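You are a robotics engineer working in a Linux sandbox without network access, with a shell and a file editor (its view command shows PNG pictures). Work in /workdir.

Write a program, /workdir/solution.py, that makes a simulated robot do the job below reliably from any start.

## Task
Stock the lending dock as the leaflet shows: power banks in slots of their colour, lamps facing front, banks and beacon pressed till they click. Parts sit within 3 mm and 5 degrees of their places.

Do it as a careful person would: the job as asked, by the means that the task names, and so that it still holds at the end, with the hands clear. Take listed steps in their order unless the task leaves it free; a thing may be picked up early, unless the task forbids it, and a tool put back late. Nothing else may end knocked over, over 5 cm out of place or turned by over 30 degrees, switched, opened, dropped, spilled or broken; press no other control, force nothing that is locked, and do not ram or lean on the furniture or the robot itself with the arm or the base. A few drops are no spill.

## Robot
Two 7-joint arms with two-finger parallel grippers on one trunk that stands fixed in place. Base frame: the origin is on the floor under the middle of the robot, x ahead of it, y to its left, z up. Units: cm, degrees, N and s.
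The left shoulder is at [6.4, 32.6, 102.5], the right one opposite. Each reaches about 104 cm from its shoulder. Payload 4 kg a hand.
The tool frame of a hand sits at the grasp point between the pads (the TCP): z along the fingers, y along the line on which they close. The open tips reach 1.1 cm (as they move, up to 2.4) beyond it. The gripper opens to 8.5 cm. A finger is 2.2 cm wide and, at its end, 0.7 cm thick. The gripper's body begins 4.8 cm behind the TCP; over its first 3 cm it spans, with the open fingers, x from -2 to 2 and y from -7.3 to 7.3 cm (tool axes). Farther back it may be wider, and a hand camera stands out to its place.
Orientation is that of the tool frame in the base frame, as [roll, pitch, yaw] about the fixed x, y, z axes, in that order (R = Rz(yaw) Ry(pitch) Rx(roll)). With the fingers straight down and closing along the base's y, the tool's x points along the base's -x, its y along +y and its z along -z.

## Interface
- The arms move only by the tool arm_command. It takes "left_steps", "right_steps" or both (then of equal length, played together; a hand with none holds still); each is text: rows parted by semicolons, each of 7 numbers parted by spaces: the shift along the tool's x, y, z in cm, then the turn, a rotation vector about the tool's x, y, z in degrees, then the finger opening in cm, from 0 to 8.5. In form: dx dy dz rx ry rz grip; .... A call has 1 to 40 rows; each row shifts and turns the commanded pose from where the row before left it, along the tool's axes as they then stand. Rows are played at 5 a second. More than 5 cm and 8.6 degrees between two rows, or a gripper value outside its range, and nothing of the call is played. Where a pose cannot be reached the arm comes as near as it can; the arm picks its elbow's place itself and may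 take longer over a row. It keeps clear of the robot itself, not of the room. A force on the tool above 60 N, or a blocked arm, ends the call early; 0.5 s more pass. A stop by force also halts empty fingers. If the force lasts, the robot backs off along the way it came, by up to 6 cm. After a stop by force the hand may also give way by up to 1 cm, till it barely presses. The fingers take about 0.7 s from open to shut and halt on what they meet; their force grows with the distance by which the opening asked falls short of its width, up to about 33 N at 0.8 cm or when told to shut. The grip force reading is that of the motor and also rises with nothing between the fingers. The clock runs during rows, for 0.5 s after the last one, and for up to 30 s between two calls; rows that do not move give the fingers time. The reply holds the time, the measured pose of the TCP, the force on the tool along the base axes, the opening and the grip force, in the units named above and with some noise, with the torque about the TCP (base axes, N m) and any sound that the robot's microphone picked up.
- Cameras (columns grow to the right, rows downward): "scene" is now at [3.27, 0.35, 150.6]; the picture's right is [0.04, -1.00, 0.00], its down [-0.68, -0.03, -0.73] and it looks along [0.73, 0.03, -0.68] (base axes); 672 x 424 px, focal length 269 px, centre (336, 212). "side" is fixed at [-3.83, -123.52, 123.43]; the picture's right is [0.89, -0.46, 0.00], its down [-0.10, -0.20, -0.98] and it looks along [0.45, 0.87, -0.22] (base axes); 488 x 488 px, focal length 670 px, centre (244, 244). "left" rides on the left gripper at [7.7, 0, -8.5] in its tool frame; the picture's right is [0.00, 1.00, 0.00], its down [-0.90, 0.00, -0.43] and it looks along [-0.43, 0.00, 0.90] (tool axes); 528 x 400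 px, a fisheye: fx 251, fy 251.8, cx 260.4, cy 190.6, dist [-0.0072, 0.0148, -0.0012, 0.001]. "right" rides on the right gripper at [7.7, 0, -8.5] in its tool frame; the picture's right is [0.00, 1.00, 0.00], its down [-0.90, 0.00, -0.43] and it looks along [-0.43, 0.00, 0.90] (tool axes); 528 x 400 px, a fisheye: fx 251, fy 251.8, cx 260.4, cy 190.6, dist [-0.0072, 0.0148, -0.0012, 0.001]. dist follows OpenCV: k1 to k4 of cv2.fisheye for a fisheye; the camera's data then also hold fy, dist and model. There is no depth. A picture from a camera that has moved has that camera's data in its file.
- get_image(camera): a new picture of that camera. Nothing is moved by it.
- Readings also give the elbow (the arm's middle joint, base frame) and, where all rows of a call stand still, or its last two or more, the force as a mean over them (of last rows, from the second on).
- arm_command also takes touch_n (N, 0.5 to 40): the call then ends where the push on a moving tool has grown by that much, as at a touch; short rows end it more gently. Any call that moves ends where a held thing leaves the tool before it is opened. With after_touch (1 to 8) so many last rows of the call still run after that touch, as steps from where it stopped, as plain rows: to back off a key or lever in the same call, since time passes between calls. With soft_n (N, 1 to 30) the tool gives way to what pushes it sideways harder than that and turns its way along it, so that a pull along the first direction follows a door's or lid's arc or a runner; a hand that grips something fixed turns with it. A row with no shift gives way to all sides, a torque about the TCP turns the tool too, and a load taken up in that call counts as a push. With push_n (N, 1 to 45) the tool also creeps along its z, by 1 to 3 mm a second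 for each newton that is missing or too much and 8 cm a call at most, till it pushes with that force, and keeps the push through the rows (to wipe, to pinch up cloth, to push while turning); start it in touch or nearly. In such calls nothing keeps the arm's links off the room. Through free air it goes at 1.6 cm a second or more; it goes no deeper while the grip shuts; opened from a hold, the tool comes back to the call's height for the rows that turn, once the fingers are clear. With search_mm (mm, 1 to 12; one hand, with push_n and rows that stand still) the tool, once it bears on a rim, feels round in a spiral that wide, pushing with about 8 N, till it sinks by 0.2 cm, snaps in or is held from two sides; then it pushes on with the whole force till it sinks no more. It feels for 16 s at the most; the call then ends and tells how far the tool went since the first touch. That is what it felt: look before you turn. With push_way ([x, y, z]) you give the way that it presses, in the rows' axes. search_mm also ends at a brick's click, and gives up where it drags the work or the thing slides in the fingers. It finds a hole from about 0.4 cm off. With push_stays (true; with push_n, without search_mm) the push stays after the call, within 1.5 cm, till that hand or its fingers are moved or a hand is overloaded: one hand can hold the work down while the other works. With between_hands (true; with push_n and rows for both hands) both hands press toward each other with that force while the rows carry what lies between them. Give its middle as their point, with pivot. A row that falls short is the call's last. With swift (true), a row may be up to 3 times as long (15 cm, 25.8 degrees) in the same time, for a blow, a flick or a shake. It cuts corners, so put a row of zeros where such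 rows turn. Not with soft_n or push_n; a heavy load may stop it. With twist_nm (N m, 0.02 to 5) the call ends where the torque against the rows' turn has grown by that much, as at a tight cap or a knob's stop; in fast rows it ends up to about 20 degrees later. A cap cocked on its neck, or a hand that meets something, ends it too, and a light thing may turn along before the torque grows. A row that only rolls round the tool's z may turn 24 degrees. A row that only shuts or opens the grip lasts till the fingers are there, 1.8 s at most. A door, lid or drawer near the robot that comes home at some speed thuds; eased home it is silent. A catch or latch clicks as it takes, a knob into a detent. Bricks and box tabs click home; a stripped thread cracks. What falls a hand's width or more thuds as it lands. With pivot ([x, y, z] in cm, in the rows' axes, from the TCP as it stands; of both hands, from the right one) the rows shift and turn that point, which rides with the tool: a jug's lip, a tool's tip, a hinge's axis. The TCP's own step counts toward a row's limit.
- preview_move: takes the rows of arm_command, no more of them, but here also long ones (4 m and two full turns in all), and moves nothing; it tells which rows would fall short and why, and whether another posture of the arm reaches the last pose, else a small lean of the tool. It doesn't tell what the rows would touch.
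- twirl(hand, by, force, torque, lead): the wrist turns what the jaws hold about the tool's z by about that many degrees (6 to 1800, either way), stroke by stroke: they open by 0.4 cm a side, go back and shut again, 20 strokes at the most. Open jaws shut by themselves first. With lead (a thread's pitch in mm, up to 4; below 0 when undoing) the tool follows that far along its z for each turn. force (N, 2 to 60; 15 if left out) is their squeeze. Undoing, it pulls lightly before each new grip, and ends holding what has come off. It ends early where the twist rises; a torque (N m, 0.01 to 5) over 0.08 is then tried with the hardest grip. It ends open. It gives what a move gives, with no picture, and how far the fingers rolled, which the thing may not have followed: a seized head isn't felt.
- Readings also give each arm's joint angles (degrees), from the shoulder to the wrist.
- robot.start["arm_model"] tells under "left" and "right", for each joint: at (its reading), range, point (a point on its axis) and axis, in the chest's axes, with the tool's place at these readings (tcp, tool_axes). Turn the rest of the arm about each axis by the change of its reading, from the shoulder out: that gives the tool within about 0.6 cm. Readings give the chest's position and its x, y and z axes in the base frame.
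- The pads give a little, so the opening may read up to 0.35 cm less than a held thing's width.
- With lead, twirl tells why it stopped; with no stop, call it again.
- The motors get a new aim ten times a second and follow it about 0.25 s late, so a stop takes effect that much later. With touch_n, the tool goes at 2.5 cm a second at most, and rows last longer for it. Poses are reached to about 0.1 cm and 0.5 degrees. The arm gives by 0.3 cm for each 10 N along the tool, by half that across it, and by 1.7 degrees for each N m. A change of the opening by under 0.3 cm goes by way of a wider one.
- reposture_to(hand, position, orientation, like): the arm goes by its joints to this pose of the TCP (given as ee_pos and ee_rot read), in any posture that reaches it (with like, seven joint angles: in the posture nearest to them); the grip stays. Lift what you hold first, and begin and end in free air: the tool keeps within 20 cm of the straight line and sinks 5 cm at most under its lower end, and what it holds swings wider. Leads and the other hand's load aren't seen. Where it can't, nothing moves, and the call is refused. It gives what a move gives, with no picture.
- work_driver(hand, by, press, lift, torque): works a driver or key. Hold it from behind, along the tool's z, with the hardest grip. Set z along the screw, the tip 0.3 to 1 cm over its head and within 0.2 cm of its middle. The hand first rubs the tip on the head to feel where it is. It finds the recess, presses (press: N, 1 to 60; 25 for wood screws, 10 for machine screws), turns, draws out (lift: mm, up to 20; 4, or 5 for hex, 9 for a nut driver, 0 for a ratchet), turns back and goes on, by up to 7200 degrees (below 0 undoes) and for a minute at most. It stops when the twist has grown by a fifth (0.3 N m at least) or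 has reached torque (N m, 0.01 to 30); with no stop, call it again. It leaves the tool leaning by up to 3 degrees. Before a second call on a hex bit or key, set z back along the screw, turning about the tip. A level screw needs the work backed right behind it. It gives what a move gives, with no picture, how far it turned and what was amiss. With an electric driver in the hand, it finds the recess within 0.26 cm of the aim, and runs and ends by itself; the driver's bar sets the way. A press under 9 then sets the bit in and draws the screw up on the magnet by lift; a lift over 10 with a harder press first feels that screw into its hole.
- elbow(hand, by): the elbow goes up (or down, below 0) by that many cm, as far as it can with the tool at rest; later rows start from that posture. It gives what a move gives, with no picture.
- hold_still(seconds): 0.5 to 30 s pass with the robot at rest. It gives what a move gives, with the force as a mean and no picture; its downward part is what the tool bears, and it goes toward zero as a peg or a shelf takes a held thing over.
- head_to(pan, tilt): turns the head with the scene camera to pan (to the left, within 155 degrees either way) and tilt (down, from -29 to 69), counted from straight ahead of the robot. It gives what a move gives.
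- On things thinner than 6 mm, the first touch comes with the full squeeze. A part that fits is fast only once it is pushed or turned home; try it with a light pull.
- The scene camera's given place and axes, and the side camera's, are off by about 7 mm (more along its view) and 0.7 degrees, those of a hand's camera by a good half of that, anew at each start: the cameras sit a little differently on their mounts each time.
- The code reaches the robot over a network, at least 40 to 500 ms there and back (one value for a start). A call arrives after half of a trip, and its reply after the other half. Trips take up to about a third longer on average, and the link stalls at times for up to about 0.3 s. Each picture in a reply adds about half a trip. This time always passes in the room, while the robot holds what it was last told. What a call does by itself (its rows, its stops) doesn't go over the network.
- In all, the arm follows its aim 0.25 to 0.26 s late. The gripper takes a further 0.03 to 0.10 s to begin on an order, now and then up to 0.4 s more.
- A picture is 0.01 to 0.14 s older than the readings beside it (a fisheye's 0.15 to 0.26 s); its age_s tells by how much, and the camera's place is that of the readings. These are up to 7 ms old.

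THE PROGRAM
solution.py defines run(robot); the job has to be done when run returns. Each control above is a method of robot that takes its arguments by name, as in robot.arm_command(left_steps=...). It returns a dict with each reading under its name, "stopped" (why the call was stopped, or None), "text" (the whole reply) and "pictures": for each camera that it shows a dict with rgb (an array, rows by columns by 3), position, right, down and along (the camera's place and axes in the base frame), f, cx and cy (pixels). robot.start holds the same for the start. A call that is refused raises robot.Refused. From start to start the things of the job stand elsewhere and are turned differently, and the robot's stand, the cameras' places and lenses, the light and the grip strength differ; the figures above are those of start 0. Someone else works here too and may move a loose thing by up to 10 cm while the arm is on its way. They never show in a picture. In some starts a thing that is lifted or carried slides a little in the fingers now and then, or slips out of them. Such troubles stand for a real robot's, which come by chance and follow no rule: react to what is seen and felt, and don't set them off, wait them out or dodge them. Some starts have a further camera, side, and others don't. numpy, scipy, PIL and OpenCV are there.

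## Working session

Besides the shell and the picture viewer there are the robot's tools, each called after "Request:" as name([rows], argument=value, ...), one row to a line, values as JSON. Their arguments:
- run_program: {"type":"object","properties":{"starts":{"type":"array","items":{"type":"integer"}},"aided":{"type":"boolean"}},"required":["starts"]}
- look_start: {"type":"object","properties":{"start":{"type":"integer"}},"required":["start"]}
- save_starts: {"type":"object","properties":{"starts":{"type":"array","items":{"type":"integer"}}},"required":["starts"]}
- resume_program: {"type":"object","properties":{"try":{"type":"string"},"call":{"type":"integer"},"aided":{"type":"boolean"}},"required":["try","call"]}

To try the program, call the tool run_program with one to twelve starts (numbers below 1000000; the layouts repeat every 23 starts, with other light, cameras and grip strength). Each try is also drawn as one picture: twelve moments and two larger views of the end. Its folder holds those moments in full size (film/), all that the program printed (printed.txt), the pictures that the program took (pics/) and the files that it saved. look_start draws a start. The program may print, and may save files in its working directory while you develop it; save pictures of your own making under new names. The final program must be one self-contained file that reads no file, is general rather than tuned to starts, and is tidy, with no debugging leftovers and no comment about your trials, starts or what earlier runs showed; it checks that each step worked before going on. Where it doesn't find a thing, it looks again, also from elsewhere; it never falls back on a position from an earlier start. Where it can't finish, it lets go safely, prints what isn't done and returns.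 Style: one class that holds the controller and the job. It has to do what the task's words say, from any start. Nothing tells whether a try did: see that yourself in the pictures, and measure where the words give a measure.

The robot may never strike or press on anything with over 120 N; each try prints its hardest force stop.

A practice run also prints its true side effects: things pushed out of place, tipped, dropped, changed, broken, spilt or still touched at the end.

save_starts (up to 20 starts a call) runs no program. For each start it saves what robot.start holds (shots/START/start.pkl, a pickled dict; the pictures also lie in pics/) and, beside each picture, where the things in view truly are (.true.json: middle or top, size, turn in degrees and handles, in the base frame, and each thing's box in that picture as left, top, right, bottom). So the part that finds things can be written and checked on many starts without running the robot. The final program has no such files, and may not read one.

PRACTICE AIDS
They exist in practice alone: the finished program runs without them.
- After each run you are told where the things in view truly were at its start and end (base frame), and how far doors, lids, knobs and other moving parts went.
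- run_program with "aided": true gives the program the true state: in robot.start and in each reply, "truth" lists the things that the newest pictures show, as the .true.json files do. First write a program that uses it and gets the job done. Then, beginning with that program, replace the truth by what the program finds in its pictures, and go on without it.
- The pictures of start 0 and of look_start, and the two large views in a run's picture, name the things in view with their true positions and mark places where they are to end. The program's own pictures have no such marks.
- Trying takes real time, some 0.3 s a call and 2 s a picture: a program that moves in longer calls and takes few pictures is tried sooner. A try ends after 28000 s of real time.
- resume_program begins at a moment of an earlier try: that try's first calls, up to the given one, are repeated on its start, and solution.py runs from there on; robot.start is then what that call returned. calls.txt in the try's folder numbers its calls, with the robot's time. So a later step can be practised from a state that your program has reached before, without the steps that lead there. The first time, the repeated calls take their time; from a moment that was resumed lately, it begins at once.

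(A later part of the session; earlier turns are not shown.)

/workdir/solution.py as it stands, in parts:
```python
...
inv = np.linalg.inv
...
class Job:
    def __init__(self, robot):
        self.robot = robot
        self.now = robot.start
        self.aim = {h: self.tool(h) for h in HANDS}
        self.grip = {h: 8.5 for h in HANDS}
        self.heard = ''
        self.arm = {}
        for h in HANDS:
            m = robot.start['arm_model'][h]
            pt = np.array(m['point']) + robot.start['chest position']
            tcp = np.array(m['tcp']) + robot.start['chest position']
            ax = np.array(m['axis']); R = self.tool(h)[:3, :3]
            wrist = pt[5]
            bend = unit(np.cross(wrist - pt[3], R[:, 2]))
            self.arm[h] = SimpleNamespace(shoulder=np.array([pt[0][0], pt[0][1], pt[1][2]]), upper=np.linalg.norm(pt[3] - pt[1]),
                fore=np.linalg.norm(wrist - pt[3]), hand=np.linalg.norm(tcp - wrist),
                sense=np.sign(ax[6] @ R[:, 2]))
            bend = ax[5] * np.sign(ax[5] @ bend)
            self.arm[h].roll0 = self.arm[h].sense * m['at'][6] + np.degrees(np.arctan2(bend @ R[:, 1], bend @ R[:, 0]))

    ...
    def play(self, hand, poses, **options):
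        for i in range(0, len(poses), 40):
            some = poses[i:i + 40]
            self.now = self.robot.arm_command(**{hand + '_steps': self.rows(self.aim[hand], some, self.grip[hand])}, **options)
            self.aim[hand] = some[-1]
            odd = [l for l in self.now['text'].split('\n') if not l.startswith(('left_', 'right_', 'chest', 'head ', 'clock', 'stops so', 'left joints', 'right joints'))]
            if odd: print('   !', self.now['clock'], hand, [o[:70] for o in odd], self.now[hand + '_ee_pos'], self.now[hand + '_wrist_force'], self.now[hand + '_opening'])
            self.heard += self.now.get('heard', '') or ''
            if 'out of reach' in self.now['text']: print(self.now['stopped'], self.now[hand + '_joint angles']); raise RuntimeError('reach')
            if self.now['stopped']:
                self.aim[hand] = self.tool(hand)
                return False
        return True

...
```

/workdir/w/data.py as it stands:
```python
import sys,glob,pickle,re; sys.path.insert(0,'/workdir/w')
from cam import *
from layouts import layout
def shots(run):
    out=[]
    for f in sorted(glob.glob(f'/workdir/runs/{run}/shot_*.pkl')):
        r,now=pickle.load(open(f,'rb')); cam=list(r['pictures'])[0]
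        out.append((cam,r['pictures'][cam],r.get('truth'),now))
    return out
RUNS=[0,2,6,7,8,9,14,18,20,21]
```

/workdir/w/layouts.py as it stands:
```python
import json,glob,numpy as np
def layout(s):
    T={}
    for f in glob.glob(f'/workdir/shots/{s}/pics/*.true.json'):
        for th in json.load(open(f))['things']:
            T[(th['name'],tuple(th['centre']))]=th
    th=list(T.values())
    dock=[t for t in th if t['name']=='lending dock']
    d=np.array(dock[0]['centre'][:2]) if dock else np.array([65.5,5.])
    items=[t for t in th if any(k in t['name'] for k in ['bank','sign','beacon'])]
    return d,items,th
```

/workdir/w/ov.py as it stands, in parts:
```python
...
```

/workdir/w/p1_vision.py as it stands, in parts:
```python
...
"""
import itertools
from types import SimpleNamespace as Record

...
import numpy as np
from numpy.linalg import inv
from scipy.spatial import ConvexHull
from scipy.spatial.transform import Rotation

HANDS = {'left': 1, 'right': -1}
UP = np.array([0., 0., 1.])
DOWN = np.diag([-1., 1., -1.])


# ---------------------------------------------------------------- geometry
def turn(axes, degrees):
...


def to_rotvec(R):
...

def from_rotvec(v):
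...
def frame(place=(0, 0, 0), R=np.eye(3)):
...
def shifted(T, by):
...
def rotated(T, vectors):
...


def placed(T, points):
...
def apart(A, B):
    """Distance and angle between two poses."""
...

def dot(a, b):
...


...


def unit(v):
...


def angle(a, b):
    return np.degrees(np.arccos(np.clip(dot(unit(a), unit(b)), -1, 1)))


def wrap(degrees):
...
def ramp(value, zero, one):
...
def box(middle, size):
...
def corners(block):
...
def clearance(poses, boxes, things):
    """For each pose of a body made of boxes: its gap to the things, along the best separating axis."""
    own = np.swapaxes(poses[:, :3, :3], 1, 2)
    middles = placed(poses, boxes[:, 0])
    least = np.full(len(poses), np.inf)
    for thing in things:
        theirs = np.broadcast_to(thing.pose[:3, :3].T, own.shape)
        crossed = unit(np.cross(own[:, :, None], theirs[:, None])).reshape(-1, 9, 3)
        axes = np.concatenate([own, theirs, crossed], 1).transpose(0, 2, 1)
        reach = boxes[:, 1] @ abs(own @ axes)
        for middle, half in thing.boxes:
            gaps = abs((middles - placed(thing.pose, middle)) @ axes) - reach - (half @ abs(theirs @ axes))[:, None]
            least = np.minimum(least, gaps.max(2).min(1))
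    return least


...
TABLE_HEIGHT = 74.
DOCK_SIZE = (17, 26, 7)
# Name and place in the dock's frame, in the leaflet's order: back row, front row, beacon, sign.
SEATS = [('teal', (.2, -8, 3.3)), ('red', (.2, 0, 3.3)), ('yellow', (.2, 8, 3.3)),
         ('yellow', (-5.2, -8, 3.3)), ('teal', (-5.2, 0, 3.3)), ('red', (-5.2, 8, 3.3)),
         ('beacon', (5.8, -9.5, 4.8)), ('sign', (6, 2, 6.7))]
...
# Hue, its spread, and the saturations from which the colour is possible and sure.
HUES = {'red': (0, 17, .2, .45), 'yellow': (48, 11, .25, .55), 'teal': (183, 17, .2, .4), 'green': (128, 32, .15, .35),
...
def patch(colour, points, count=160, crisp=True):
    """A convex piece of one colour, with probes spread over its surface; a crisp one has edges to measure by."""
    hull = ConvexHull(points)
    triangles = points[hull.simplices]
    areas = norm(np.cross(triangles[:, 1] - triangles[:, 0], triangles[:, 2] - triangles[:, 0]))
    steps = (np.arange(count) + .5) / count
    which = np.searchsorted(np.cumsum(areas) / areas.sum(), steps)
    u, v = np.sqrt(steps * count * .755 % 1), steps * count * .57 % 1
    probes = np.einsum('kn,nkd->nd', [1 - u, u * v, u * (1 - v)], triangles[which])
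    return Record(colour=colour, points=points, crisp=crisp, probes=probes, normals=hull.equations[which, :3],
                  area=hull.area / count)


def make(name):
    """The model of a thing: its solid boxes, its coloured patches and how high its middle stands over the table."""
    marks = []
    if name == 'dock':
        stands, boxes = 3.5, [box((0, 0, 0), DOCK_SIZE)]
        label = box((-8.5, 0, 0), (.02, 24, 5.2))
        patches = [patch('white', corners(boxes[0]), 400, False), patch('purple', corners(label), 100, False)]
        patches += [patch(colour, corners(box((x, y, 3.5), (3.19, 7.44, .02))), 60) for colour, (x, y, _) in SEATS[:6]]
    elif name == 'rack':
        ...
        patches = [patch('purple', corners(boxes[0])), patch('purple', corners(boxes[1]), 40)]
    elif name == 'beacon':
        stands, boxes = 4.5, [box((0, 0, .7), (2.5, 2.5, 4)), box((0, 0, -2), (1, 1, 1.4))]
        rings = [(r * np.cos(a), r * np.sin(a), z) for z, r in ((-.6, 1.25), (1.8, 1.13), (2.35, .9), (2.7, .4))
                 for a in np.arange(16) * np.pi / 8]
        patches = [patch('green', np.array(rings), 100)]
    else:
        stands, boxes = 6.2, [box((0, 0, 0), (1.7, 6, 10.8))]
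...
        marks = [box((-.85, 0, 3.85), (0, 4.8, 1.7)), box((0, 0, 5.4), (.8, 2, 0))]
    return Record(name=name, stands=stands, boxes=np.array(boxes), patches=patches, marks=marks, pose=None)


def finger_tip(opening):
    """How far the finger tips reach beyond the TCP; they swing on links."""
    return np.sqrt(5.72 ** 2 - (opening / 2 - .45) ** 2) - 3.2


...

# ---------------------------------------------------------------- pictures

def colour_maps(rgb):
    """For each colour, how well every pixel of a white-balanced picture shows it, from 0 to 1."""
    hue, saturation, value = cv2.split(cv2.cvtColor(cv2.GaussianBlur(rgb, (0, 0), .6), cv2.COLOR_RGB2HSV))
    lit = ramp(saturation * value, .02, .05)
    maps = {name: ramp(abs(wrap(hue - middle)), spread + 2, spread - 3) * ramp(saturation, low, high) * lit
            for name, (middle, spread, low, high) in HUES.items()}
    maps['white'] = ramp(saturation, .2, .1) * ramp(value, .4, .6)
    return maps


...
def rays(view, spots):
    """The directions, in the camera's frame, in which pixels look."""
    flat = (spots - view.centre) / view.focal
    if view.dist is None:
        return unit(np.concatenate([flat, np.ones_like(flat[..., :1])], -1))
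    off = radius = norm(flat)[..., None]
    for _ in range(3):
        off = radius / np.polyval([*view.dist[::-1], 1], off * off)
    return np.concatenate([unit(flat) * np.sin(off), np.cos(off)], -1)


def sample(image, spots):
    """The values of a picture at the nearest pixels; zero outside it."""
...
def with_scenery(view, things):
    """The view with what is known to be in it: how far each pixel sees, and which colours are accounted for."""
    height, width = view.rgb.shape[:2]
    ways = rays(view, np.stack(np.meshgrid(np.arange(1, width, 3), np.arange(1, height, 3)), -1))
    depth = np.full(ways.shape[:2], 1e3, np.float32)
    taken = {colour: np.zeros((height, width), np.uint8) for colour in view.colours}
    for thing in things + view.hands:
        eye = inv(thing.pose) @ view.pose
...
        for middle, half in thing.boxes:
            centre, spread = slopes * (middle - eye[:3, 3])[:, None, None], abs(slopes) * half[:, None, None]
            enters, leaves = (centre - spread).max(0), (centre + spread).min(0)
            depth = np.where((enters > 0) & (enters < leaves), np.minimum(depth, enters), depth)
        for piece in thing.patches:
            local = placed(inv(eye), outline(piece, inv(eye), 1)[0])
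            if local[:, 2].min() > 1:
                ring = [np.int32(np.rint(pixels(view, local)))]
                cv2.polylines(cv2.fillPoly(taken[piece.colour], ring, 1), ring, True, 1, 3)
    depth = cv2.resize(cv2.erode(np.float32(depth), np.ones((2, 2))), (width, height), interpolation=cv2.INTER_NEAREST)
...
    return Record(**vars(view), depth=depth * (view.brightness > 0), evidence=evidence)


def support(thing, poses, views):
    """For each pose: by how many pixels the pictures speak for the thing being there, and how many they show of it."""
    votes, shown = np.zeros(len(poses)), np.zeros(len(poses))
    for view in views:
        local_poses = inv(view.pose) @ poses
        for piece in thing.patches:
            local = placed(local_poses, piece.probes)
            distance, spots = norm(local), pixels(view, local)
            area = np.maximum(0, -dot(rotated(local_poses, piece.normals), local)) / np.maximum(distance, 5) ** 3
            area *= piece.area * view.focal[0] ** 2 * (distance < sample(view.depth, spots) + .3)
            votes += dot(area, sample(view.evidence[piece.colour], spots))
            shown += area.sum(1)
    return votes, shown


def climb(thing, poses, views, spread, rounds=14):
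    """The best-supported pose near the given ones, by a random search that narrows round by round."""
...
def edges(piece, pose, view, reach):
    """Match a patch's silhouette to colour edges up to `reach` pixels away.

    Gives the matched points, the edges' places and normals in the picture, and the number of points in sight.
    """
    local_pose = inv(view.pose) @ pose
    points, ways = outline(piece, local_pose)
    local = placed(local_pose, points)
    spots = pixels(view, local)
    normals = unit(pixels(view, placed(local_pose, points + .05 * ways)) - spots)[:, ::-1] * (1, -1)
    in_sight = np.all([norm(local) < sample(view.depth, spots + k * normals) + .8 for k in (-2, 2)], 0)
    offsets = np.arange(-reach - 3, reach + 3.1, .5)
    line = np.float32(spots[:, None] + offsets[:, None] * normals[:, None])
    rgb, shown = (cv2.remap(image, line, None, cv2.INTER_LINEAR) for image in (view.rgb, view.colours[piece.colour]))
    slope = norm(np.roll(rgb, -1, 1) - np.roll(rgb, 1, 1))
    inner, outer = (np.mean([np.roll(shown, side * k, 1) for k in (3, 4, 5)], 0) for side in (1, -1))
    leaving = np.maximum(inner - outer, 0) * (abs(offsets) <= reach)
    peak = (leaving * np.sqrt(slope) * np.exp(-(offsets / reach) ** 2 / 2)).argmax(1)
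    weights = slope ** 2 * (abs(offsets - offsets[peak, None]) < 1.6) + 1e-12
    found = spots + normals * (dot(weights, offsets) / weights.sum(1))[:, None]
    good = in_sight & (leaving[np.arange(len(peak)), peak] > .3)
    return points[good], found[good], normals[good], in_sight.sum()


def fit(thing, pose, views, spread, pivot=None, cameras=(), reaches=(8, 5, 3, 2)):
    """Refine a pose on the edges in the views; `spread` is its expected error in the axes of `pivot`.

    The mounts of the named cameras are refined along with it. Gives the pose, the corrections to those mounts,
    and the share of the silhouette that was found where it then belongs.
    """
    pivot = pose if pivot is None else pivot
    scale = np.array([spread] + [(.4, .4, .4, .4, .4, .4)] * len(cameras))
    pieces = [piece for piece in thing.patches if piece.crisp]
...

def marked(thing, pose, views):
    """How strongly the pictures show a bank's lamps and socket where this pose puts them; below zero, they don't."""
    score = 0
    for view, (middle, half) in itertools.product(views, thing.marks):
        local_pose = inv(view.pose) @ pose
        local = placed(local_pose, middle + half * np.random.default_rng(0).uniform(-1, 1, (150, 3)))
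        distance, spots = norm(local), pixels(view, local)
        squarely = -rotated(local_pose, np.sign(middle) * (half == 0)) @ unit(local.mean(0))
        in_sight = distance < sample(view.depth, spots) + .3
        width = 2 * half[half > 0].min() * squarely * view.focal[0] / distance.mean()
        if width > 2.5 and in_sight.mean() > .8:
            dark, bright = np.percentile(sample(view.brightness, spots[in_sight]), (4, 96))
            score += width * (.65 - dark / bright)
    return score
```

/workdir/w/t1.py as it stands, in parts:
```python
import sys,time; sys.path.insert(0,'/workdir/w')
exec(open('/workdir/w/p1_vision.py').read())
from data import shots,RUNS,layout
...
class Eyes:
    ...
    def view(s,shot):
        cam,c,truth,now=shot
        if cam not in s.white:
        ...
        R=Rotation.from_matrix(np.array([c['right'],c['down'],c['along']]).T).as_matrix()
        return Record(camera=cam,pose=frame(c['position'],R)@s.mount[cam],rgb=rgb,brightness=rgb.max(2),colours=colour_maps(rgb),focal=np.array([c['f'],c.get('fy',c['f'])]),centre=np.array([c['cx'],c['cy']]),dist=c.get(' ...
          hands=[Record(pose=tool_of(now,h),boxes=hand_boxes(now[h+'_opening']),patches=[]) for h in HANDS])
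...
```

```bash
cd /workdir && python3 - <<'E'
s=open('w/p1_vision.py').read()
s=s.replace("from numpy.linalg import inv, norm\n","from numpy.linalg import inv\n")
s=s.replace('''def unit(v):
    return v / (norm(v, axis=-1, keepdims=True) + 1e-9)


def dot(a, b):
    return np.sum(a * b, axis=-1)
''','''def dot(a, b):
    return np.einsum('...i,...i', a, b)


def norm(v):
    return np.sqrt(dot(v, v))


def unit(v):
    return v / (norm(v)[..., None] + 1e-9)
''')
import re
s=s.replace("triangles[:, 2] - triangles[:, 0]), axis=1)","triangles[:, 2] - triangles[:, 0]))")
s=s.replace("norm(flat, axis=-1, keepdims=True)","norm(flat)[..., None]")
s=re.sub(r"norm\((sides|local), axis=-?1\)",r"norm(\1)",s)
s=s.replace("np.roll(rgb, 1, 1), axis=2)","np.roll(rgb, 1, 1))")
s=s.replace("return vectors @ np.swapaxes(T[..., :3, :3], -1, -2)","return vectors @ np.swapaxes(T[..., :3, :3], -1, -2).copy()")
s=s.replace("slopes = 1 / (np.moveaxis(rotated(eye, ways), -1, 0) + 1e-9)","slopes = 1 / (np.tensordot(eye[:3, :3], ways, (1, 2)) + 1e-9)")
s=s.replace("np.stack(np.meshgrid(np.arange(1, width, 3), np.arange(1, height, 3)), -1)).astype(np.float32)","np.stack(np.meshgrid(np.arange(1, width, 3), np.arange(1, height, 3)), -1))")
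s=s.replace("depth * (view.rgb.max(2) > 0)","depth * (view.brightness > 0)").replace("sample(view.rgb.max(2), spots[in_sight])","sample(view.brightness, spots[in_sight])")
s=s.replace("""    ground = view.colours['table'] + view.colours['white'] + view.colours['wood']
    evidence = {colour: shown * (1 - taken[colour]) - (1 - shown) * np.clip(ground - shown, .3, 1)
                for colour, shown in view.colours.items()}
""","""    strangers = sum(view.colours[colour] * (1 - taken[colour]) for colour in PART_COLOURS)
    against = np.clip(1 - .7 * strangers, .3, 1) * (.5 + .5 * ramp(view.brightness, .2, .4))
    evidence = {colour: shown * (1 - taken[colour]) - (1 - shown) * against for colour, shown in view.colours.items()}
""")
s=s.replace("""# Hue, its spread,""","""PART_COLOURS = ('red', 'yellow', 'teal', 'green', 'purple')
# Hue, its spread,""")
s=s.replace("""        patches = [patch(name, corners(boxes[0]))]
""","""        rounded = [corners(box((0, 0, 0), np.subtract((1.7, 6, 10.8), .24 * (1 - axis)))) for axis in np.eye(3)]
        patches = [patch(name, np.concatenate(rounded), 260)]
""")
open('w/p1_vision.py','w').write(s)
s=open('w/t1.py').read().replace("rgb=rgb,colours","rgb=rgb,brightness=rgb.max(2),colours")
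open('w/t1.py','w').write(s)
E
python3 -m cProfile -s tottime w/t3.py "[0]" | sed -n 1,26p | cut -c1-150;  python3 w/t4.py "[0,6,21]" | grep -v -e bea -e sig
```

```text
0 30.1
   rack [ 12.21 -53.86   0.07  12.09] 0.63 [ 12.11 -53.88  -0.03  13.31] 0.96 [0 0]
   rack [0.35 0.21 0.07 0.19] 0.62 [ 0.26  0.29  0.12 -0.41] 0.98 [0 0]
   leaflet [ 86.   14.7  78.1 -10.9] 0.51
   sign [ 0.35 -0.23  0.07 -1.7 ] 0.84 [ 0.26 -0.05  0.09 -0.87] 0.79 [0 0]
   beacon [ -0.43  -0.06   0.07 -41.48] 0.86 [ -0.34   0.05   0.1  -41.86] 0.9 [0 0]
   red [-0.31  0.17  0.07 -0.44] 0.85 [-0.33  0.04  0.04  0.16] 0.94 [6.2 1.9]
   red [ 0.26  0.28  0.07 -0.01] 0.88 [ 0.25  0.32  0.06 -0.61] 0.97 [0.8 1.1]
   teal [  0.16   0.1    0.07 179.31] 0.79 [  0.28  -0.15   0.05 179.8 ] 0.96 [2.7 2.3]
   teal [ 0.39  0.32  0.07 -3.38] 0.8 [ 0.27  0.29  0.05 -1.02] 0.91 [1.6 1.6]
   yellow [-0.46  0.32  0.07 -1.45] 0.84 [-0.38 -0.06  0.06  0.06] 0.93 [13.   4.2]
   yellow [   0.14    0.      0.07 -171.75] 0.79 [   0.2    -0.42    0.05 -171.65] 0.68 [0.6 0.3]
         2614038 function calls (2599274 primitive calls) in 44.529 seconds

   Ordered by: internal time

   ncalls  tottime  percall  cumtime  percall filename:lineno(function)
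    13952    8.882    0.001   10.516    0.001 <string>:195(pixels)
     6297    5.988    0.001    6.622    0.001 <string>:217(sample)
      188    5.277    0.028   13.365    0.071 <string>:240(with_scenery)
    32738    3.621    0.000    3.621    0.000 {built-in method numpy._core._multiarray_umath.c_einsum}
      207    2.437    0.012   25.346    0.122 <string>:265(support)
    17775    1.782    0.000    2.764    0.000 <string>:53(placed)
    20495    1.440    0.000    1.734    0.000 <string>:49(rotated)
    13927    1.382    0.000    1.760    0.000 _polynomial_impl.py:711(polyval)
     3774    1.367    0.000    3.755    0.001 <string>:225(outline)
0 tea va 25 tilt 0 0.93 [ 0.18  0.01  0.35 -3.94] [ 0.07  0.01 -0.1  -0.27] 0.87 [ 0.04  0.01 -0.12 -0.01] 0.85
0 red va 14 tilt 0 0.50 [-0.22 -0.08  1.21  4.33] [ 0.04 -0.06  0.05 -0.25] 0.93 [ 0.01 -0.06  0.01 -0.17] 0.91
0 yel va 29 tilt 0 0.91 [ 0.49  0.04  0.22 -4.85] [ 0.11  0.01  0.02 -0.93] 0.72 [ 0.01  0.01 -0.02  0.14] 0.75
0 yel va 14 tilt 0 0.87 [-0.37 -0.13  1.15  5.04] [-0.15 -0.12  0.32  1.88] 0.63 [-0.02 -0.12 -0.06 -0.22] 0.74
0 tea va 23 tilt 0 0.89 [-0.22 -0.03  1.01  5.92] [-0.12 -0.    0.17  1.98] 0.59 [0.04 0.01 0.04 0.02] 0.50
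0 red va 23 tilt 0 0.81 [-0.07 -0.03  0.89  4.37] [-0.08 -0.    0.02  1.17] 0.75 [-0.06  0.   -0.04  0.62] 0.78
6 tea va 32 tilt 0 0.94 [ 0.21 -0.03 -0.05 -0.98] [ 0.05  0.01 -0.04  0.6 ] 0.86 [ 0.04 -0.01  0.01 -0.07] 0.74
6 red va 18 tilt 0 0.58 [-0.77  0.1   1.24  7.15] [-0.18  0.08  0.79  1.6 ] 0.52 [-0.01  0.08 -0.02 -0.17] 0.91
6 yel va 12 tilt 0 0.51 [0.3  0.12 0.8  0.28] [0.05 0.12 0.12 0.16] 0.71 [ 0.02  0.11 -0.08 -0.27] 0.83
6 yel va 23 tilt 0 0.89 [-0.94  0.02  0.77  9.39] [-0.59  0.01  0.42  5.31] 0.49 [-0.02 -0.02  0.06 -0.01] 0.68
6 tea va 12 tilt 0 0.84 [-1.44  0.08  0.93  9.38] [-0.51  0.08  0.22  3.56] 0.43 [-0.01  0.08 -0.08 -0.08] 0.53
6 red va 17 tilt 0 0.74 [-0.46  0.1   1.04  4.72] [-0.14  0.09  0.23  0.76] 0.72 [-0.08  0.09  0.06  0.14] 0.93
21 tea va 23 tilt 0 0.70 [-0.81 -0.03  0.79  9.54] [-0.05 -0.03  0.01  0.33] 0.89 [ 0.01 -0.03 -0.01 -0.2 ] 0.88
21 red va 18 tilt 0 0.57 [-0.25 -0.02  0.64  3.31] [-0.   -0.01 -0.   -0.11] 0.95 [-0.   -0.01 -0.02 -0.18] 0.96
21 yel va 12 tilt 0 0.54 [-0.04  0.05  1.38  3.41] [-0.03  0.05 -0.03  0.15] 0.90 [ 0.    0.05 -0.11 -0.24] 0.91
21 yel va 18 tilt 0 0.88 [-0.31 -0.05  1.09  4.47] [-0.05 -0.04  0.37  0.69] 0.50 [-0.08 -0.01 -0.02 -0.  ] 0.77
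21 tea va 12 tilt 0 0.85 [-1.39  0.02  1.14  8.92] [-0.49  0.02  0.16  2.81] 0.41 [-0.06  0.03 -0.04 -0.09] 0.44
21 red va 16 tilt 1 0.76 [-0.57  0.03  1.54  7.44] [-0.35  0.02  0.35  3.3 ] 0.57 [ 0.08  0.04 -0.1  -0.64] 0.83
```

```bash
cd /workdir && python3 - <<'E'
s=open('w/p1_vision.py').read()
a=s.index("def make(name):"); b=s.index("def finger_tip")
s=s[:a]+'''def rings(profile):
    return np.array([(r * np.cos(a), r * np.sin(a), z) for z, r in profile for a in np.arange(16) * np.pi / 8])


def make(name):
    """The model of a thing.

    It has solid boxes, coloured patches, the height of its middle over the table when it stands, and for a
    part the holds (closing axis, width, points to pinch) and the marks that tell its front and its top.
    """
    holds, marks = [], []
    if name == 'table':
        stands, boxes, patches = -5, [box((0, 0, 0), (300, 300, 10))], []
    elif name == 'dock':
        stands, boxes = 3.5, [box((0, 0, 0), (17, 26, 7))]
        label = box((-8.5, 0, 0), (.02, 24, 5.2))
        patches = [patch('white', corners(boxes[0]), 400, False), patch('purple', corners(label), 100, False)]
        patches += [patch(colour, corners(box((x, y, 3.5), (3.19, 7.44, .02))), 60) for colour, (x, y, _) in SEATS[:6]]
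    elif name == 'rack':
        stands, boxes = 1.6, [box((0, 0, 0), (23, 9.6, 3.2))]
        patches = [patch('wood', corners(boxes[0]), 300)]
    elif name == 'leaflet':
        stands, boxes = 4, [box((9.7, 0, 2.25 * k - 1.75), (19.4 - 3.2 * k, 42, 4.5 * k + 4.5)) for k in range(6)]
        foot = corners(box((1.4, 0, 0), (.02, 42, 8.5))) @ turn('y', 20).T
        around = [box((-2, 0, -3.9), (4, 48, .02)), box((2, 23, -3.9), (4, 4, .02)), box((2, -23, -3.9), (4, 4, .02))]
        patches = [patch('white', foot, crisp=False)] + [patch('table', corners(strip), 60, False) for strip in around]
    elif name == 'sign':
        stands, boxes = 6.3, [box((0, 0, 1.15), (.6, 12, 7.7)), box((0, 0, -3.85), (.6, 6, 2.3))]
        patches = [patch('purple', corners(boxes[0]), 240), patch('purple', corners(boxes[1]), 40)]
        holds = [(0, .6, list(itertools.product([0], (-4.8, -2.4, 0, 2.4, 4.8), (4, 1, -1.5)))), (1, 6, [(0, 0, -4.3)])]
    elif name == 'beacon':
        stands, boxes = 4.5, [box((0, 0, .7), (2.5, 2.5, 4)), box((0, 0, -2), (1, 1, 1.4))]
        patches = [patch('green', rings([(-.6, 1.25), (1.8, 1.13), (2.35, .9), (2.7, .4)])),
                   patch('black', rings([(-1.3, 1.3), (-.6, 1.3)]), 100, False)]
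        patches[1].normals[:, 2] = 0
        holds = [(1, 2.5, [(0, 0, 1.4), (0, 0, .6)])]
    else:
        stands, boxes = 6.2, [box((0, 0, 0), (1.7, 6, 10.8))]
        rounded = [corners(box((0, 0, 0), 2 * boxes[0][1] - .24 * (1 - axis))) for axis in np.eye(3)]
        patches = [patch(name, np.concatenate(rounded), 260)]
        holds = [(1, 6, [(0, 0, z) for z in (4.2, 2, 0, -2, -4.2)]), (0, 1.7, [(0, 0, z) for z in (4.2, 0, -3.5)])]
        marks = [box((-.85, 0, 3.85), (0, 4.8, 1.7)), box((0, 0, 5.4), (.8, 2, 0))]
    return Record(name=name, stands=stands, boxes=np.array(boxes), patches=patches, holds=holds, marks=marks,
                  pose=None, facing=np.zeros(len(FLIPS)), grasp=None, seated=False)


'''+s[b:]
s=s.replace("DOCK_SIZE = (17, 26, 7)\n","")
s=s.replace("PART_COLOURS =","FLIPS = frame(R=np.array([np.eye(3), turn('z', 180), turn('x', 180), turn('y', 180)]))\nPART_COLOURS =")
a=s.index("def finger_tip"); b=s.index("# ---------------------------------------------------------------- pictures")
s=s[:a]+'''# ---------------------------------------------------------------- the hand

WIDE_OPEN = 8.5
HAND_CAMERA = np.array([7.7, 0, -8.5])
CLEAR_SIGHT = unit(np.array([-.25, 0, 1]))


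def finger_tip(opening):
    """How far the finger tips reach beyond the TCP; they swing on links."""
    return np.sqrt(5.72 ** 2 - (opening / 2 - .45) ** 2) - 3.2


def hand_boxes(opening, spare=0):
    """The hand in its tool frame (fingers, palm, wrist, camera), with the fingers `spare` farther out each."""
    tip, half = finger_tip(opening), opening / 2 + spare
    links = ((2.2, .75, 0, 1.5), (2.2, 1.4, 1.5, 2.25), (3.9, 3.1, 3.75, 3))
    fingers = [box((0, side * (half + thick / 2), tip - start - long / 2), (wide, thick, long))
               for side in (1, -1) for wide, thick, start, long in links]
    return np.array(fingers + [box((0, 0, -7.4), (4, 13 + .2 * opening, 5.2)), box((0, 0, -22), (9, 9, 28)),
                               box((7.5, 0, -11), (7, 11, 6))])


def grasps_of(part):
    """Every way to pinch a part: the tool's poses in the part's frame, the widths, and a cost for a poor hold."""
    tilts = np.arange(-180, 180, 5.)[:, None]
    pad = np.mgrid[-1:1.1:.5, 0:1, -3.65:0:.2].reshape(3, -1).T
    families = []
    for axis, width, points in part.holds:
        spins = turn('z', [[90], [-90]] if axis == 0 else [[0], [180]]) @ DOWN
        turns = (turn('xy'[axis], tilts)[:, None] @ spins).reshape(-1, 3, 3)
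        depths = frame(np.outer((-.4, -.15, .15, .4, .7, 1.1, 1.6, 2.1) - finger_tip(width), UP))
        poses = (frame(np.array(points)[:, None], turns)[:, :, None] @ depths).reshape(-1, 4, 4)
        poses = poses[clearance(poses, hand_boxes(width, .5), [Record(pose=np.eye(4), boxes=part.boxes)]) > .25]
        touch = placed(poses, pad + finger_tip(width) * UP)
        area = .09 * np.any([(abs(touch - middle) < half).all(2) for middle, half in part.boxes], 0).sum(1)
        costs = 50 / (area + .5) + 2 * norm(poses[:, :2, 3]) + (12 if width < 2 and part.marks else 0)
        families.append((poses[area > .4], np.full(np.sum(area > .4), width), costs[area > .4]))
    return map(np.concatenate, zip(*families))


def drawn_back(tools, distance):
    """The tool moved off a grasp as steeply upward as it can go with the part still between its fingers."""
    closing = tools[..., :3, 1]
    return shifted(tools, distance * unit(UP - closing[..., 2:] * closing - .002 * tools[..., :3, 2]))


def backed_off(tools, distance):
    return tools @ frame(-distance * UP)


def crowding(gap, least, ample):
    """A cost for a gap to other things: none if it is ample, prohibitive if it is below the least."""
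    return IMPOSSIBLE * (gap < least) + 25 * ramp(gap, ample, least)


def cheapest(costs, surcharge):
    """The least total cost and its index; the slow surcharge is worked out only for those that may win."""
    best = (np.inf, 0)
    order = np.argsort(costs)
    for batch in np.array_split(order, len(order) // 150 + 1):
        if costs[batch[0]] >= min(best[0], IMPOSSIBLE):
            break
        totals = costs[batch] + surcharge(batch)
        best = min(best, (totals.min(), batch[totals.argmin()]))
    return best


'''+s[b:]
s=s.replace("DOWN = np.diag([-1., 1., -1.])\n","DOWN = np.diag([-1., 1., -1.])\nIMPOSSIBLE = 1000\n")
s=s.replace("HANDS = {'left': 1, 'right': -1}\n","HANDS = {'left': 1, 'right': -1}\nOTHER = {'left': 'right', 'right': 'left'}\n")
s=s.replace("middles = placed(poses, boxes[:, 0])","middles = placed(poses, boxes[..., 0, :])").replace("reach = boxes[:, 1] @","reach = boxes[..., 1, :] @")
s=s.replace("    maps['white'] =","    maps['black'] = ramp(value, .35, .25) * ramp(saturation * value, .08, .04)\n    maps['white'] =")
s=s.replace("def support(thing, poses, views):","def support(thing, poses, views, every=1):")
s=s.replace("placed(local_poses, piece.probes)","placed(local_poses, piece.probes[::every])").replace("rotated(local_poses, piece.normals), local)) / np.maximum(distance, 5) ** 3\n            area *= piece.area * view.focal[0] ** 2 *","rotated(local_poses, piece.normals[::every]), local))\n            area *= piece.area * view.focal[0] ** 2 / np.maximum(distance, 5) ** 3\n            area *=")
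open('w/p1_vision.py','w').write(s)
E
cat > w/p2_job.py <<'E'


# ---------------------------------------------------------------- the controller and the job

class DockStocker:
    """Finds the dock and the parts with the cameras and brings each part to its seat.

    A step that fails raises RuntimeError; the job then frees the hands, looks for the part again and retries.
    """

    def __init__(self, robot):
        self.robot, self.now = robot, robot.start
        self.arms = {hand: self.arm_geometry(hand) for hand in HANDS}
        self.aim = {hand: self.tool(hand) for hand in HANDS}
        self.grip = dict.fromkeys(HANDS, WIDE_OPEN)
        self.held = {}
        self.clicked = False
        self.whites = {}
        self.mounts = {camera: np.eye(4) for camera in ('scene', *HANDS)}
        self.orientations = Rotation.random(12000, random_state=0).as_matrix()
        self.table, self.dock, self.leaflet, *self.racks = map(make, ('table', 'dock', 'leaflet', 'rack', 'rack'))
        self.table.pose = frame((0, 0, TABLE_HEIGHT + self.table.stands))
        self.parts = [make(name) for name, _ in SEATS]

    # ------------------------------------------------------------ what is where

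    def tool(self, hand):
        return frame(self.now[hand + '_ee_pos'], turn('xyz', self.now[hand + '_ee_rot']))

    def hand(self, hand):
        return Record(pose=self.tool(hand), boxes=hand_boxes(self.now[hand + '_opening']), patches=[])

    def table_height(self):
        return self.table.pose[2, 3] - self.table.stands

    def things(self, *without):
        """All things whose pose is known, apart from the given ones."""
        return [thing for thing in (self.table, self.dock, self.leaflet, *self.racks, *self.parts)
                if thing.pose is not None and not any(thing is other for other in without)]

    def seat(self, part):
        return self.dock.pose @ frame(next(place for other, (_, place) in zip(self.parts, SEATS) if other is part))

    # ------------------------------------------------------------ the arms' reach

    def arm_geometry(self, hand):
        model = self.now['arm_model'][hand]
        joints, axes = np.add(model['point'], self.now['chest position']), np.array(model['axis'])
        tool = self.tool(hand)
        sense = np.sign(axes[6] @ tool[:3, 2])
        hinge = axes[5] * np.sign(axes[5] @ np.cross(joints[5] - joints[3], tool[:3, 2])) @ tool[:3, :3]
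        return Record(shoulder=np.append(joints[0, :2], joints[1, 2]), upper=norm(joints[3] - joints[1]),
                      fore=norm(joints[5] - joints[3]), hand=norm(tool[:3, 3] - joints[5]), sense=sense,
                      roll=sense * model['at'][6] + np.degrees(np.arctan2(hinge[1], hinge[0])))

    def posture(self, hand, tools):
        """With the elbow up: the wrist's place, its distance from the shoulder, and how far it bends and rolls."""
        arm, forward = self.arms[hand], tools[..., :3, 2]
        wrist = tools[..., :3, 3] - arm.hand * forward
        span, line = norm(wrist - arm.shoulder), unit(wrist - arm.shoulder)
        along = np.clip((arm.upper ** 2 - arm.fore ** 2 + span ** 2) / (2 * span), 0, arm.upper)[..., None]
        out = np.array([0, .2 * HANDS[hand], 1])
        elbow = arm.shoulder + along * line + np.sqrt(arm.upper ** 2 - along ** 2) * unit(out - dot(out, line)[..., None] * line)
        hinge = np.cross(wrist - elbow, forward)
        roll = arm.roll - np.degrees(np.arctan2(dot(hinge, tools[..., :3, 1]), dot(hinge, tools[..., :3, 0])))
        return wrist, span, angle(wrist - elbow, forward), wrap(roll)

    def strain(self, hand, tools, rolled=150):
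        """A cost for tool poses that bring the arm near its limits, near the trunk or far out to a side."""
        wrist, span, bend, roll = self.posture(hand, tools)
        slack = self.arms[hand].upper + self.arms[hand].fore - span
        excesses = (8 * (3.5 - slack), 3 * (bend - 105), 35 - bend, 2 * (abs(roll) - rolled), 4 * (34 - span),
                    4 * (25 - wrist[..., 0]), 4 * (abs(wrist[..., 1]) - 62), 2 * (-10 - HANDS[hand] * wrist[..., 1]))
        return IMPOSSIBLE * ((slack < .8) | (bend > 120)) + np.maximum(excesses, 0).sum(0)

    # ------------------------------------------------------------ moving

    def read(self, reply):
        self.now = reply
        self.clicked |= bool(re.search('snap|click', str(reply.get('heard'))))
        for hand, part in self.held.items():
            part.pose = self.tool(hand) @ inv(part.grasp)

    def rows(self, hand, poses):
        steps = inv([self.aim[hand], *poses[:-1]]) @ poses
        table = np.column_stack([steps[:, :3, 3], to_rotvec(steps[:, :3, :3]), np.full(len(steps), self.grip[hand])])
        return {hand + '_steps': '; '.join(' '.join(f'{value:.4f}' for value in row) for row in table)}

    def play(self, hand, poses, **options):
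        """Lead the tool through the poses; false if it was stopped on the way."""
        for first in range(0, len(poses), 40):
            some = np.array(poses[first:first + 40])
            self.read(self.robot.arm_command(**self.rows(hand, some), **options))
            stopped = self.now['stopped'] or 'out of reach' in self.now['text']
            self.aim[hand] = self.tool(hand) if stopped or 'push_n' in options else some[-1]
            self.check_hold(hand)
            if stopped:
                return False
        return True

    def check_hold(self, hand):
        part = self.held.get(hand)
        if part is not None and abs(self.now[hand + '_opening'] - part.width) > min(.6, .7 * part.width):
            raise RuntimeError('it is not in the fingers')

    def way(self, start, goal, step, other_way_round=False):
        """Poses that ease from start to goal: a straight line, a swing of the tool's axis and a roll about it."""
        swing = unit(np.cross(start[:3, 2], goal[:3, 2])) * angle(start[:3, 2], goal[:3, 2])
        roll = to_rotvec((from_rotvec(swing) @ start[:3, :3]).T @ goal[:3, :3])[2]
        roll -= other_way_round * np.copysign(360, roll)
        line = goal[:3, 3] - start[:3, 3]
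        count = int(1.5 * max(norm(line) / step, np.hypot(roll, norm(swing)) / 8.4)) + 1
        share = np.arange(1, count + 1)[:, None] / count
        share = share ** 2 * (3 - 2 * share)
        return frame(start[:3, 3] + share * line, from_rotvec(share * swing) @ start[:3, :3] @ turn('z', share * roll))

    def move(self, hand, goal, step=3, **options):
        return self.play(hand, self.way(self.aim[hand], goal, step), **options)

    def settle(self, hand, goal, tolerance):
        """Work off the small error with which the arm comes to rest."""
        for _ in range(6):
            tool, aim = self.tool(hand), self.aim[hand]
            shift, twist = goal[:3, 3] - tool[:3, 3], to_rotvec(goal[:3, :3] @ tool[:3, :3].T)
            if norm(shift * (1, 1, .4)) < tolerance and norm(twist) < .4 or norm(aim[:3, 3] - tool[:3, 3]) > .5:
                break
            self.move(hand, frame(aim[:3, 3] + .7 * shift, from_rotvec(.5 * twist) @ aim[:3, :3]))

    def fingers(self, hand, opening):
        self.grip[hand] = min(opening, WIDE_OPEN)
        self.play(hand, [self.aim[hand]])

    def room(self, hand, tools, things):
        """The gap between a hand at these poses, with what it holds, and the things."""
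        gap = clearance(tools, hand_boxes(max(self.now[hand + '_opening'], self.grip[hand])), things)
        part = self.held.get(hand)
        return gap if part is None else np.minimum(gap, clearance(tools @ inv(part.grasp), part.boxes, things))

    def obstacles(self, hand):
        return self.things(self.held.get(hand)) + [self.hand(OTHER[hand])]

    def route(self, hand, goal):
        """The poses of the best way across to a goal, lifted at both ends by as much as leaves room."""
        start, options = self.aim[hand], []
        roll_now = self.arms[hand].sense * self.now[hand + '_joint angles'][6]
        for other_way_round in (False, True):
            poses = np.array([start, *self.way(start, goal, 3 if hand in self.held else 4.5, other_way_round)])
            rolls = np.unwrap([roll_now, *self.posture(hand, poses)[3]], period=360)[2:]
            options.append((max(abs(rolls).max(), 168), poses))
        poses = min(options, key=lambda option: option[0])[1]
        lifts = np.array(list(itertools.product((0, 2, 4, 6, 8, 11, 14, 18, 24), repeat=2)))
        share = np.linspace(0, 1, len(poses))
        share = share ** 2 * (3 - 2 * share)
        routes = shifted(poses, (lifts @ [1 - share, share])[..., None] * UP)
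        things = self.obstacles(hand)

        def tightness(some):
            gap = self.room(hand, routes[some].reshape(-1, 4, 4), things).reshape(len(some), -1).min(1)
            return 2 * crowding(gap, .3, 3) - 20 * np.minimum(gap, 0)

        costs = self.strain(hand, routes, 180)[:, 1:].max(1) / 2 + .5 * lifts.sum(1)
        return routes[np.argmin(costs + tightness(np.arange(len(lifts))))]

    def reachable(self, hand, poses):
        some = poses[np.unique(np.linspace(0, len(poses) - 1, 30).astype(int))]
        return hand + ' hand would fall short' not in self.robot.preview_move(**self.rows(hand, some))

    def travel(self, hand, goal):
        """Go up, across and down to a pose in free air."""
        poses = self.route(hand, goal)
        if not self.reachable(hand, poses):
            self.unwind(hand)
            poses = self.route(hand, goal)
            if not self.reachable(hand, poses):
                raise RuntimeError(f'the {hand} hand does not get there')
        rise = self.way(self.aim[hand], poses[0], 3) if poses[0, 2, 3] > self.aim[hand][2, 3] + .1 else []
        if not self.play(hand, [*rise, *poses[1:]]):
            raise RuntimeError(f'the {hand} hand was stopped on its way')
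        if poses[-1, 2, 3] > goal[2, 3] + .1:
            self.move(hand, goal, **({'touch_n': 6} if hand in self.held else {}))

    def parking(self, hand):
        return frame((38, 42 * HANDS[hand], self.table_height() + 30), turn('z', 90) @ DOWN)

    def park(self, hand):
        if apart(self.aim[hand], self.parking(hand))[0] > 1:
            self.travel(hand, self.parking(hand))

    def unwind(self, hand):
        """Go by the joints to the parking pose, in the plain elbow-up posture."""
        goal, lacking = self.parking(hand), self.table_height() + 26 - self.aim[hand][2, 3]
        if lacking > 0:
            self.move(hand, shifted(self.aim[hand], lacking * UP))
        self.read(self.robot.reposture_to(
            hand=hand, position=goal[:3, 3].tolist(), like=[-15, 15, 0, 95, 0, 70, 75 * HANDS[hand]],
            orientation=Rotation.from_matrix(goal[:3, :3]).as_euler('xyz', degrees=True).tolist()))
        self.aim[hand] = self.tool(hand)
        self.check_hold(hand)

    # ------------------------------------------------------------ looking

    def look(self, camera):
        picture = self.robot.get_image(camera=camera)['pictures'][camera]
        if camera not in self.whites:
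            dullest = picture['rgb'].min(2)
            self.whites[camera] = np.median(picture['rgb'][dullest >= np.percentile(dullest, 97)], 0)
        rgb = np.float32(picture['rgb'] / self.whites[camera])
        axes = Rotation.from_matrix(np.transpose([picture['right'], picture['down'], picture['along']])).as_matrix()
        return Record(camera=camera, pose=frame(picture['position'], axes) @ self.mounts[camera], rgb=rgb,
                      brightness=rgb.max(2), colours=colour_maps(rgb), dist=picture.get('dist'),
                      focal=np.array([picture['f'], picture.get('fy', picture['f'])]),
                      centre=np.array([picture['cx'], picture['cy']]), hands=[self.hand(hand) for hand in HANDS])

    def look_at(self, hand, target, side, distance, heading=None):
        """A picture of the target from about that side of it, with the camera on the `heading` side of the hand."""
        turns = self.orientations
        tools = frame(target - turns @ (HAND_CAMERA + distance * CLEAR_SIGHT), turns)
        costs = angle(-turns @ CLEAR_SIGHT, np.array(side)) + self.strain(hand, tools)
        costs += .1 * angle(turns[:, :, 0], self.aim[hand][:3, 0]) if heading is None else .4 * angle(turns[:, :, 0], heading)
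        keep_out = Record(pose=shifted(self.table.pose, 11 * UP), boxes=self.table.boxes)
        things = self.obstacles(hand) + [keep_out]
        cost, best = cheapest(costs, lambda some: crowding(self.room(hand, tools[some], things), 3.5, 6))
        if cost >= IMPOSSIBLE:
            raise RuntimeError(f'the {hand} hand finds no place to look from')
        self.travel(hand, tools[best])
        self.play(hand, [self.aim[hand]])
        return self.look(hand)

    def staged(self, views, *without):
        return [with_scenery(view, self.things(*without)) for view in views]

    def agreement(self, thing, views):
        """From -1 to 1, how well staged views bear out a thing's pose; 0 where they show next to nothing of it."""
        votes, shown = support(thing, thing.pose[None], views)
        return votes[0] / max(shown[0], 20)

    def search(self, thing, views):
        """Look for a thing all over the table: standing upright and, if it is a part, also in any other pose."""
        thing.pose = None
        views, random, found = self.staged(views), np.random.default_rng(0), []
        pitch = max(1.2, thing.boxes[0, 1].max() / 5)
        for upright in (True, False) if thing.holds else (True,):
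            heights = [thing.stands] if upright else np.arange(.8, 15, 2.2)
            grid = np.stack(np.meshgrid(np.arange(20, 110, pitch), np.arange(-70, 70, pitch), heights), -1).reshape(-1, 3)
            grid += self.table_height() * UP
            poses = frame(grid, np.eye(3) if upright else turn('y', 90))
            places = np.repeat(grid[np.argsort(-support(thing, poses, views, 13)[0])[:80]], 8 if upright else 24, 0)
            if upright:
                turns, spread = turn('z', random.normal(0, 35, (len(places), 1))), np.array([1.2, 1.2, 0, 0, 0, 10])
                pose = climb(thing, frame(places, turns), views, spread)
            else:
                turns, spread = self.orientations[:len(places)].copy(), np.array([1, 1, 1, 12, 12, 12])
                turns[::2] = turn('z', random.uniform(0, 360, (len(places) // 2, 1))) @ turn('y', 90)
                pose = climb(thing, frame(places, turns), views, spread)
                pose = climb(thing, pose @ frame(R=Rotation.create_group('O').as_matrix()), views, spread, 18)
            share = 1
            if thing.holds:
                pose, _, share = fit(thing, pose, views, spread / 2 + .05)
            (votes,), (shown,) = support(thing, pose[None], views)
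            if votes > .25 * max(shown, 20):
                found.append((votes * (.5 + share) * (1.1 if upright else 1), pose))
            if votes > .7 * shown and share > .8:
                break
        if found:
            thing.pose = max(found, key=lambda candidate: candidate[0])[1]
            self.straighten(thing)
            thing.facing[:] = 0
            self.tell_facing(thing, views)

    def straighten(self, thing):
        """Of the poses that look alike, take the upright one that faces the robot; a beacon turns with its rack."""
        if thing.name == 'beacon':
            axis = thing.pose[:3, 2]
            racks = [rack.pose for rack in self.racks if rack.pose is not None] + [self.dock.pose]
            side = min(racks, key=lambda rack: apart(rack, thing.pose)[0])[:3, 1] if axis[2] > .95 else np.cross(UP, axis)
            back = unit(np.cross(side, axis))
            thing.pose = frame(thing.pose[:3, 3], np.transpose([back, np.cross(axis, back), axis]))
        elif thing.name == 'rack' or thing.holds:
            alike = thing.pose @ FLIPS[:2 if thing.name == 'sign' else 4]
            thing.pose = max(alike, key=lambda pose: pose[0, 0] + 2 * pose[2, 2])

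    def tell_facing(self, part, views):
        """Add what staged views show of a bank's lamps and socket to what is known; true if that turns it round."""
        if part.marks:
            for view in views:
                pose = fit(part, part.pose, [view], (.15, .15, .15, .3, .3, .3), reaches=(3,))[0]
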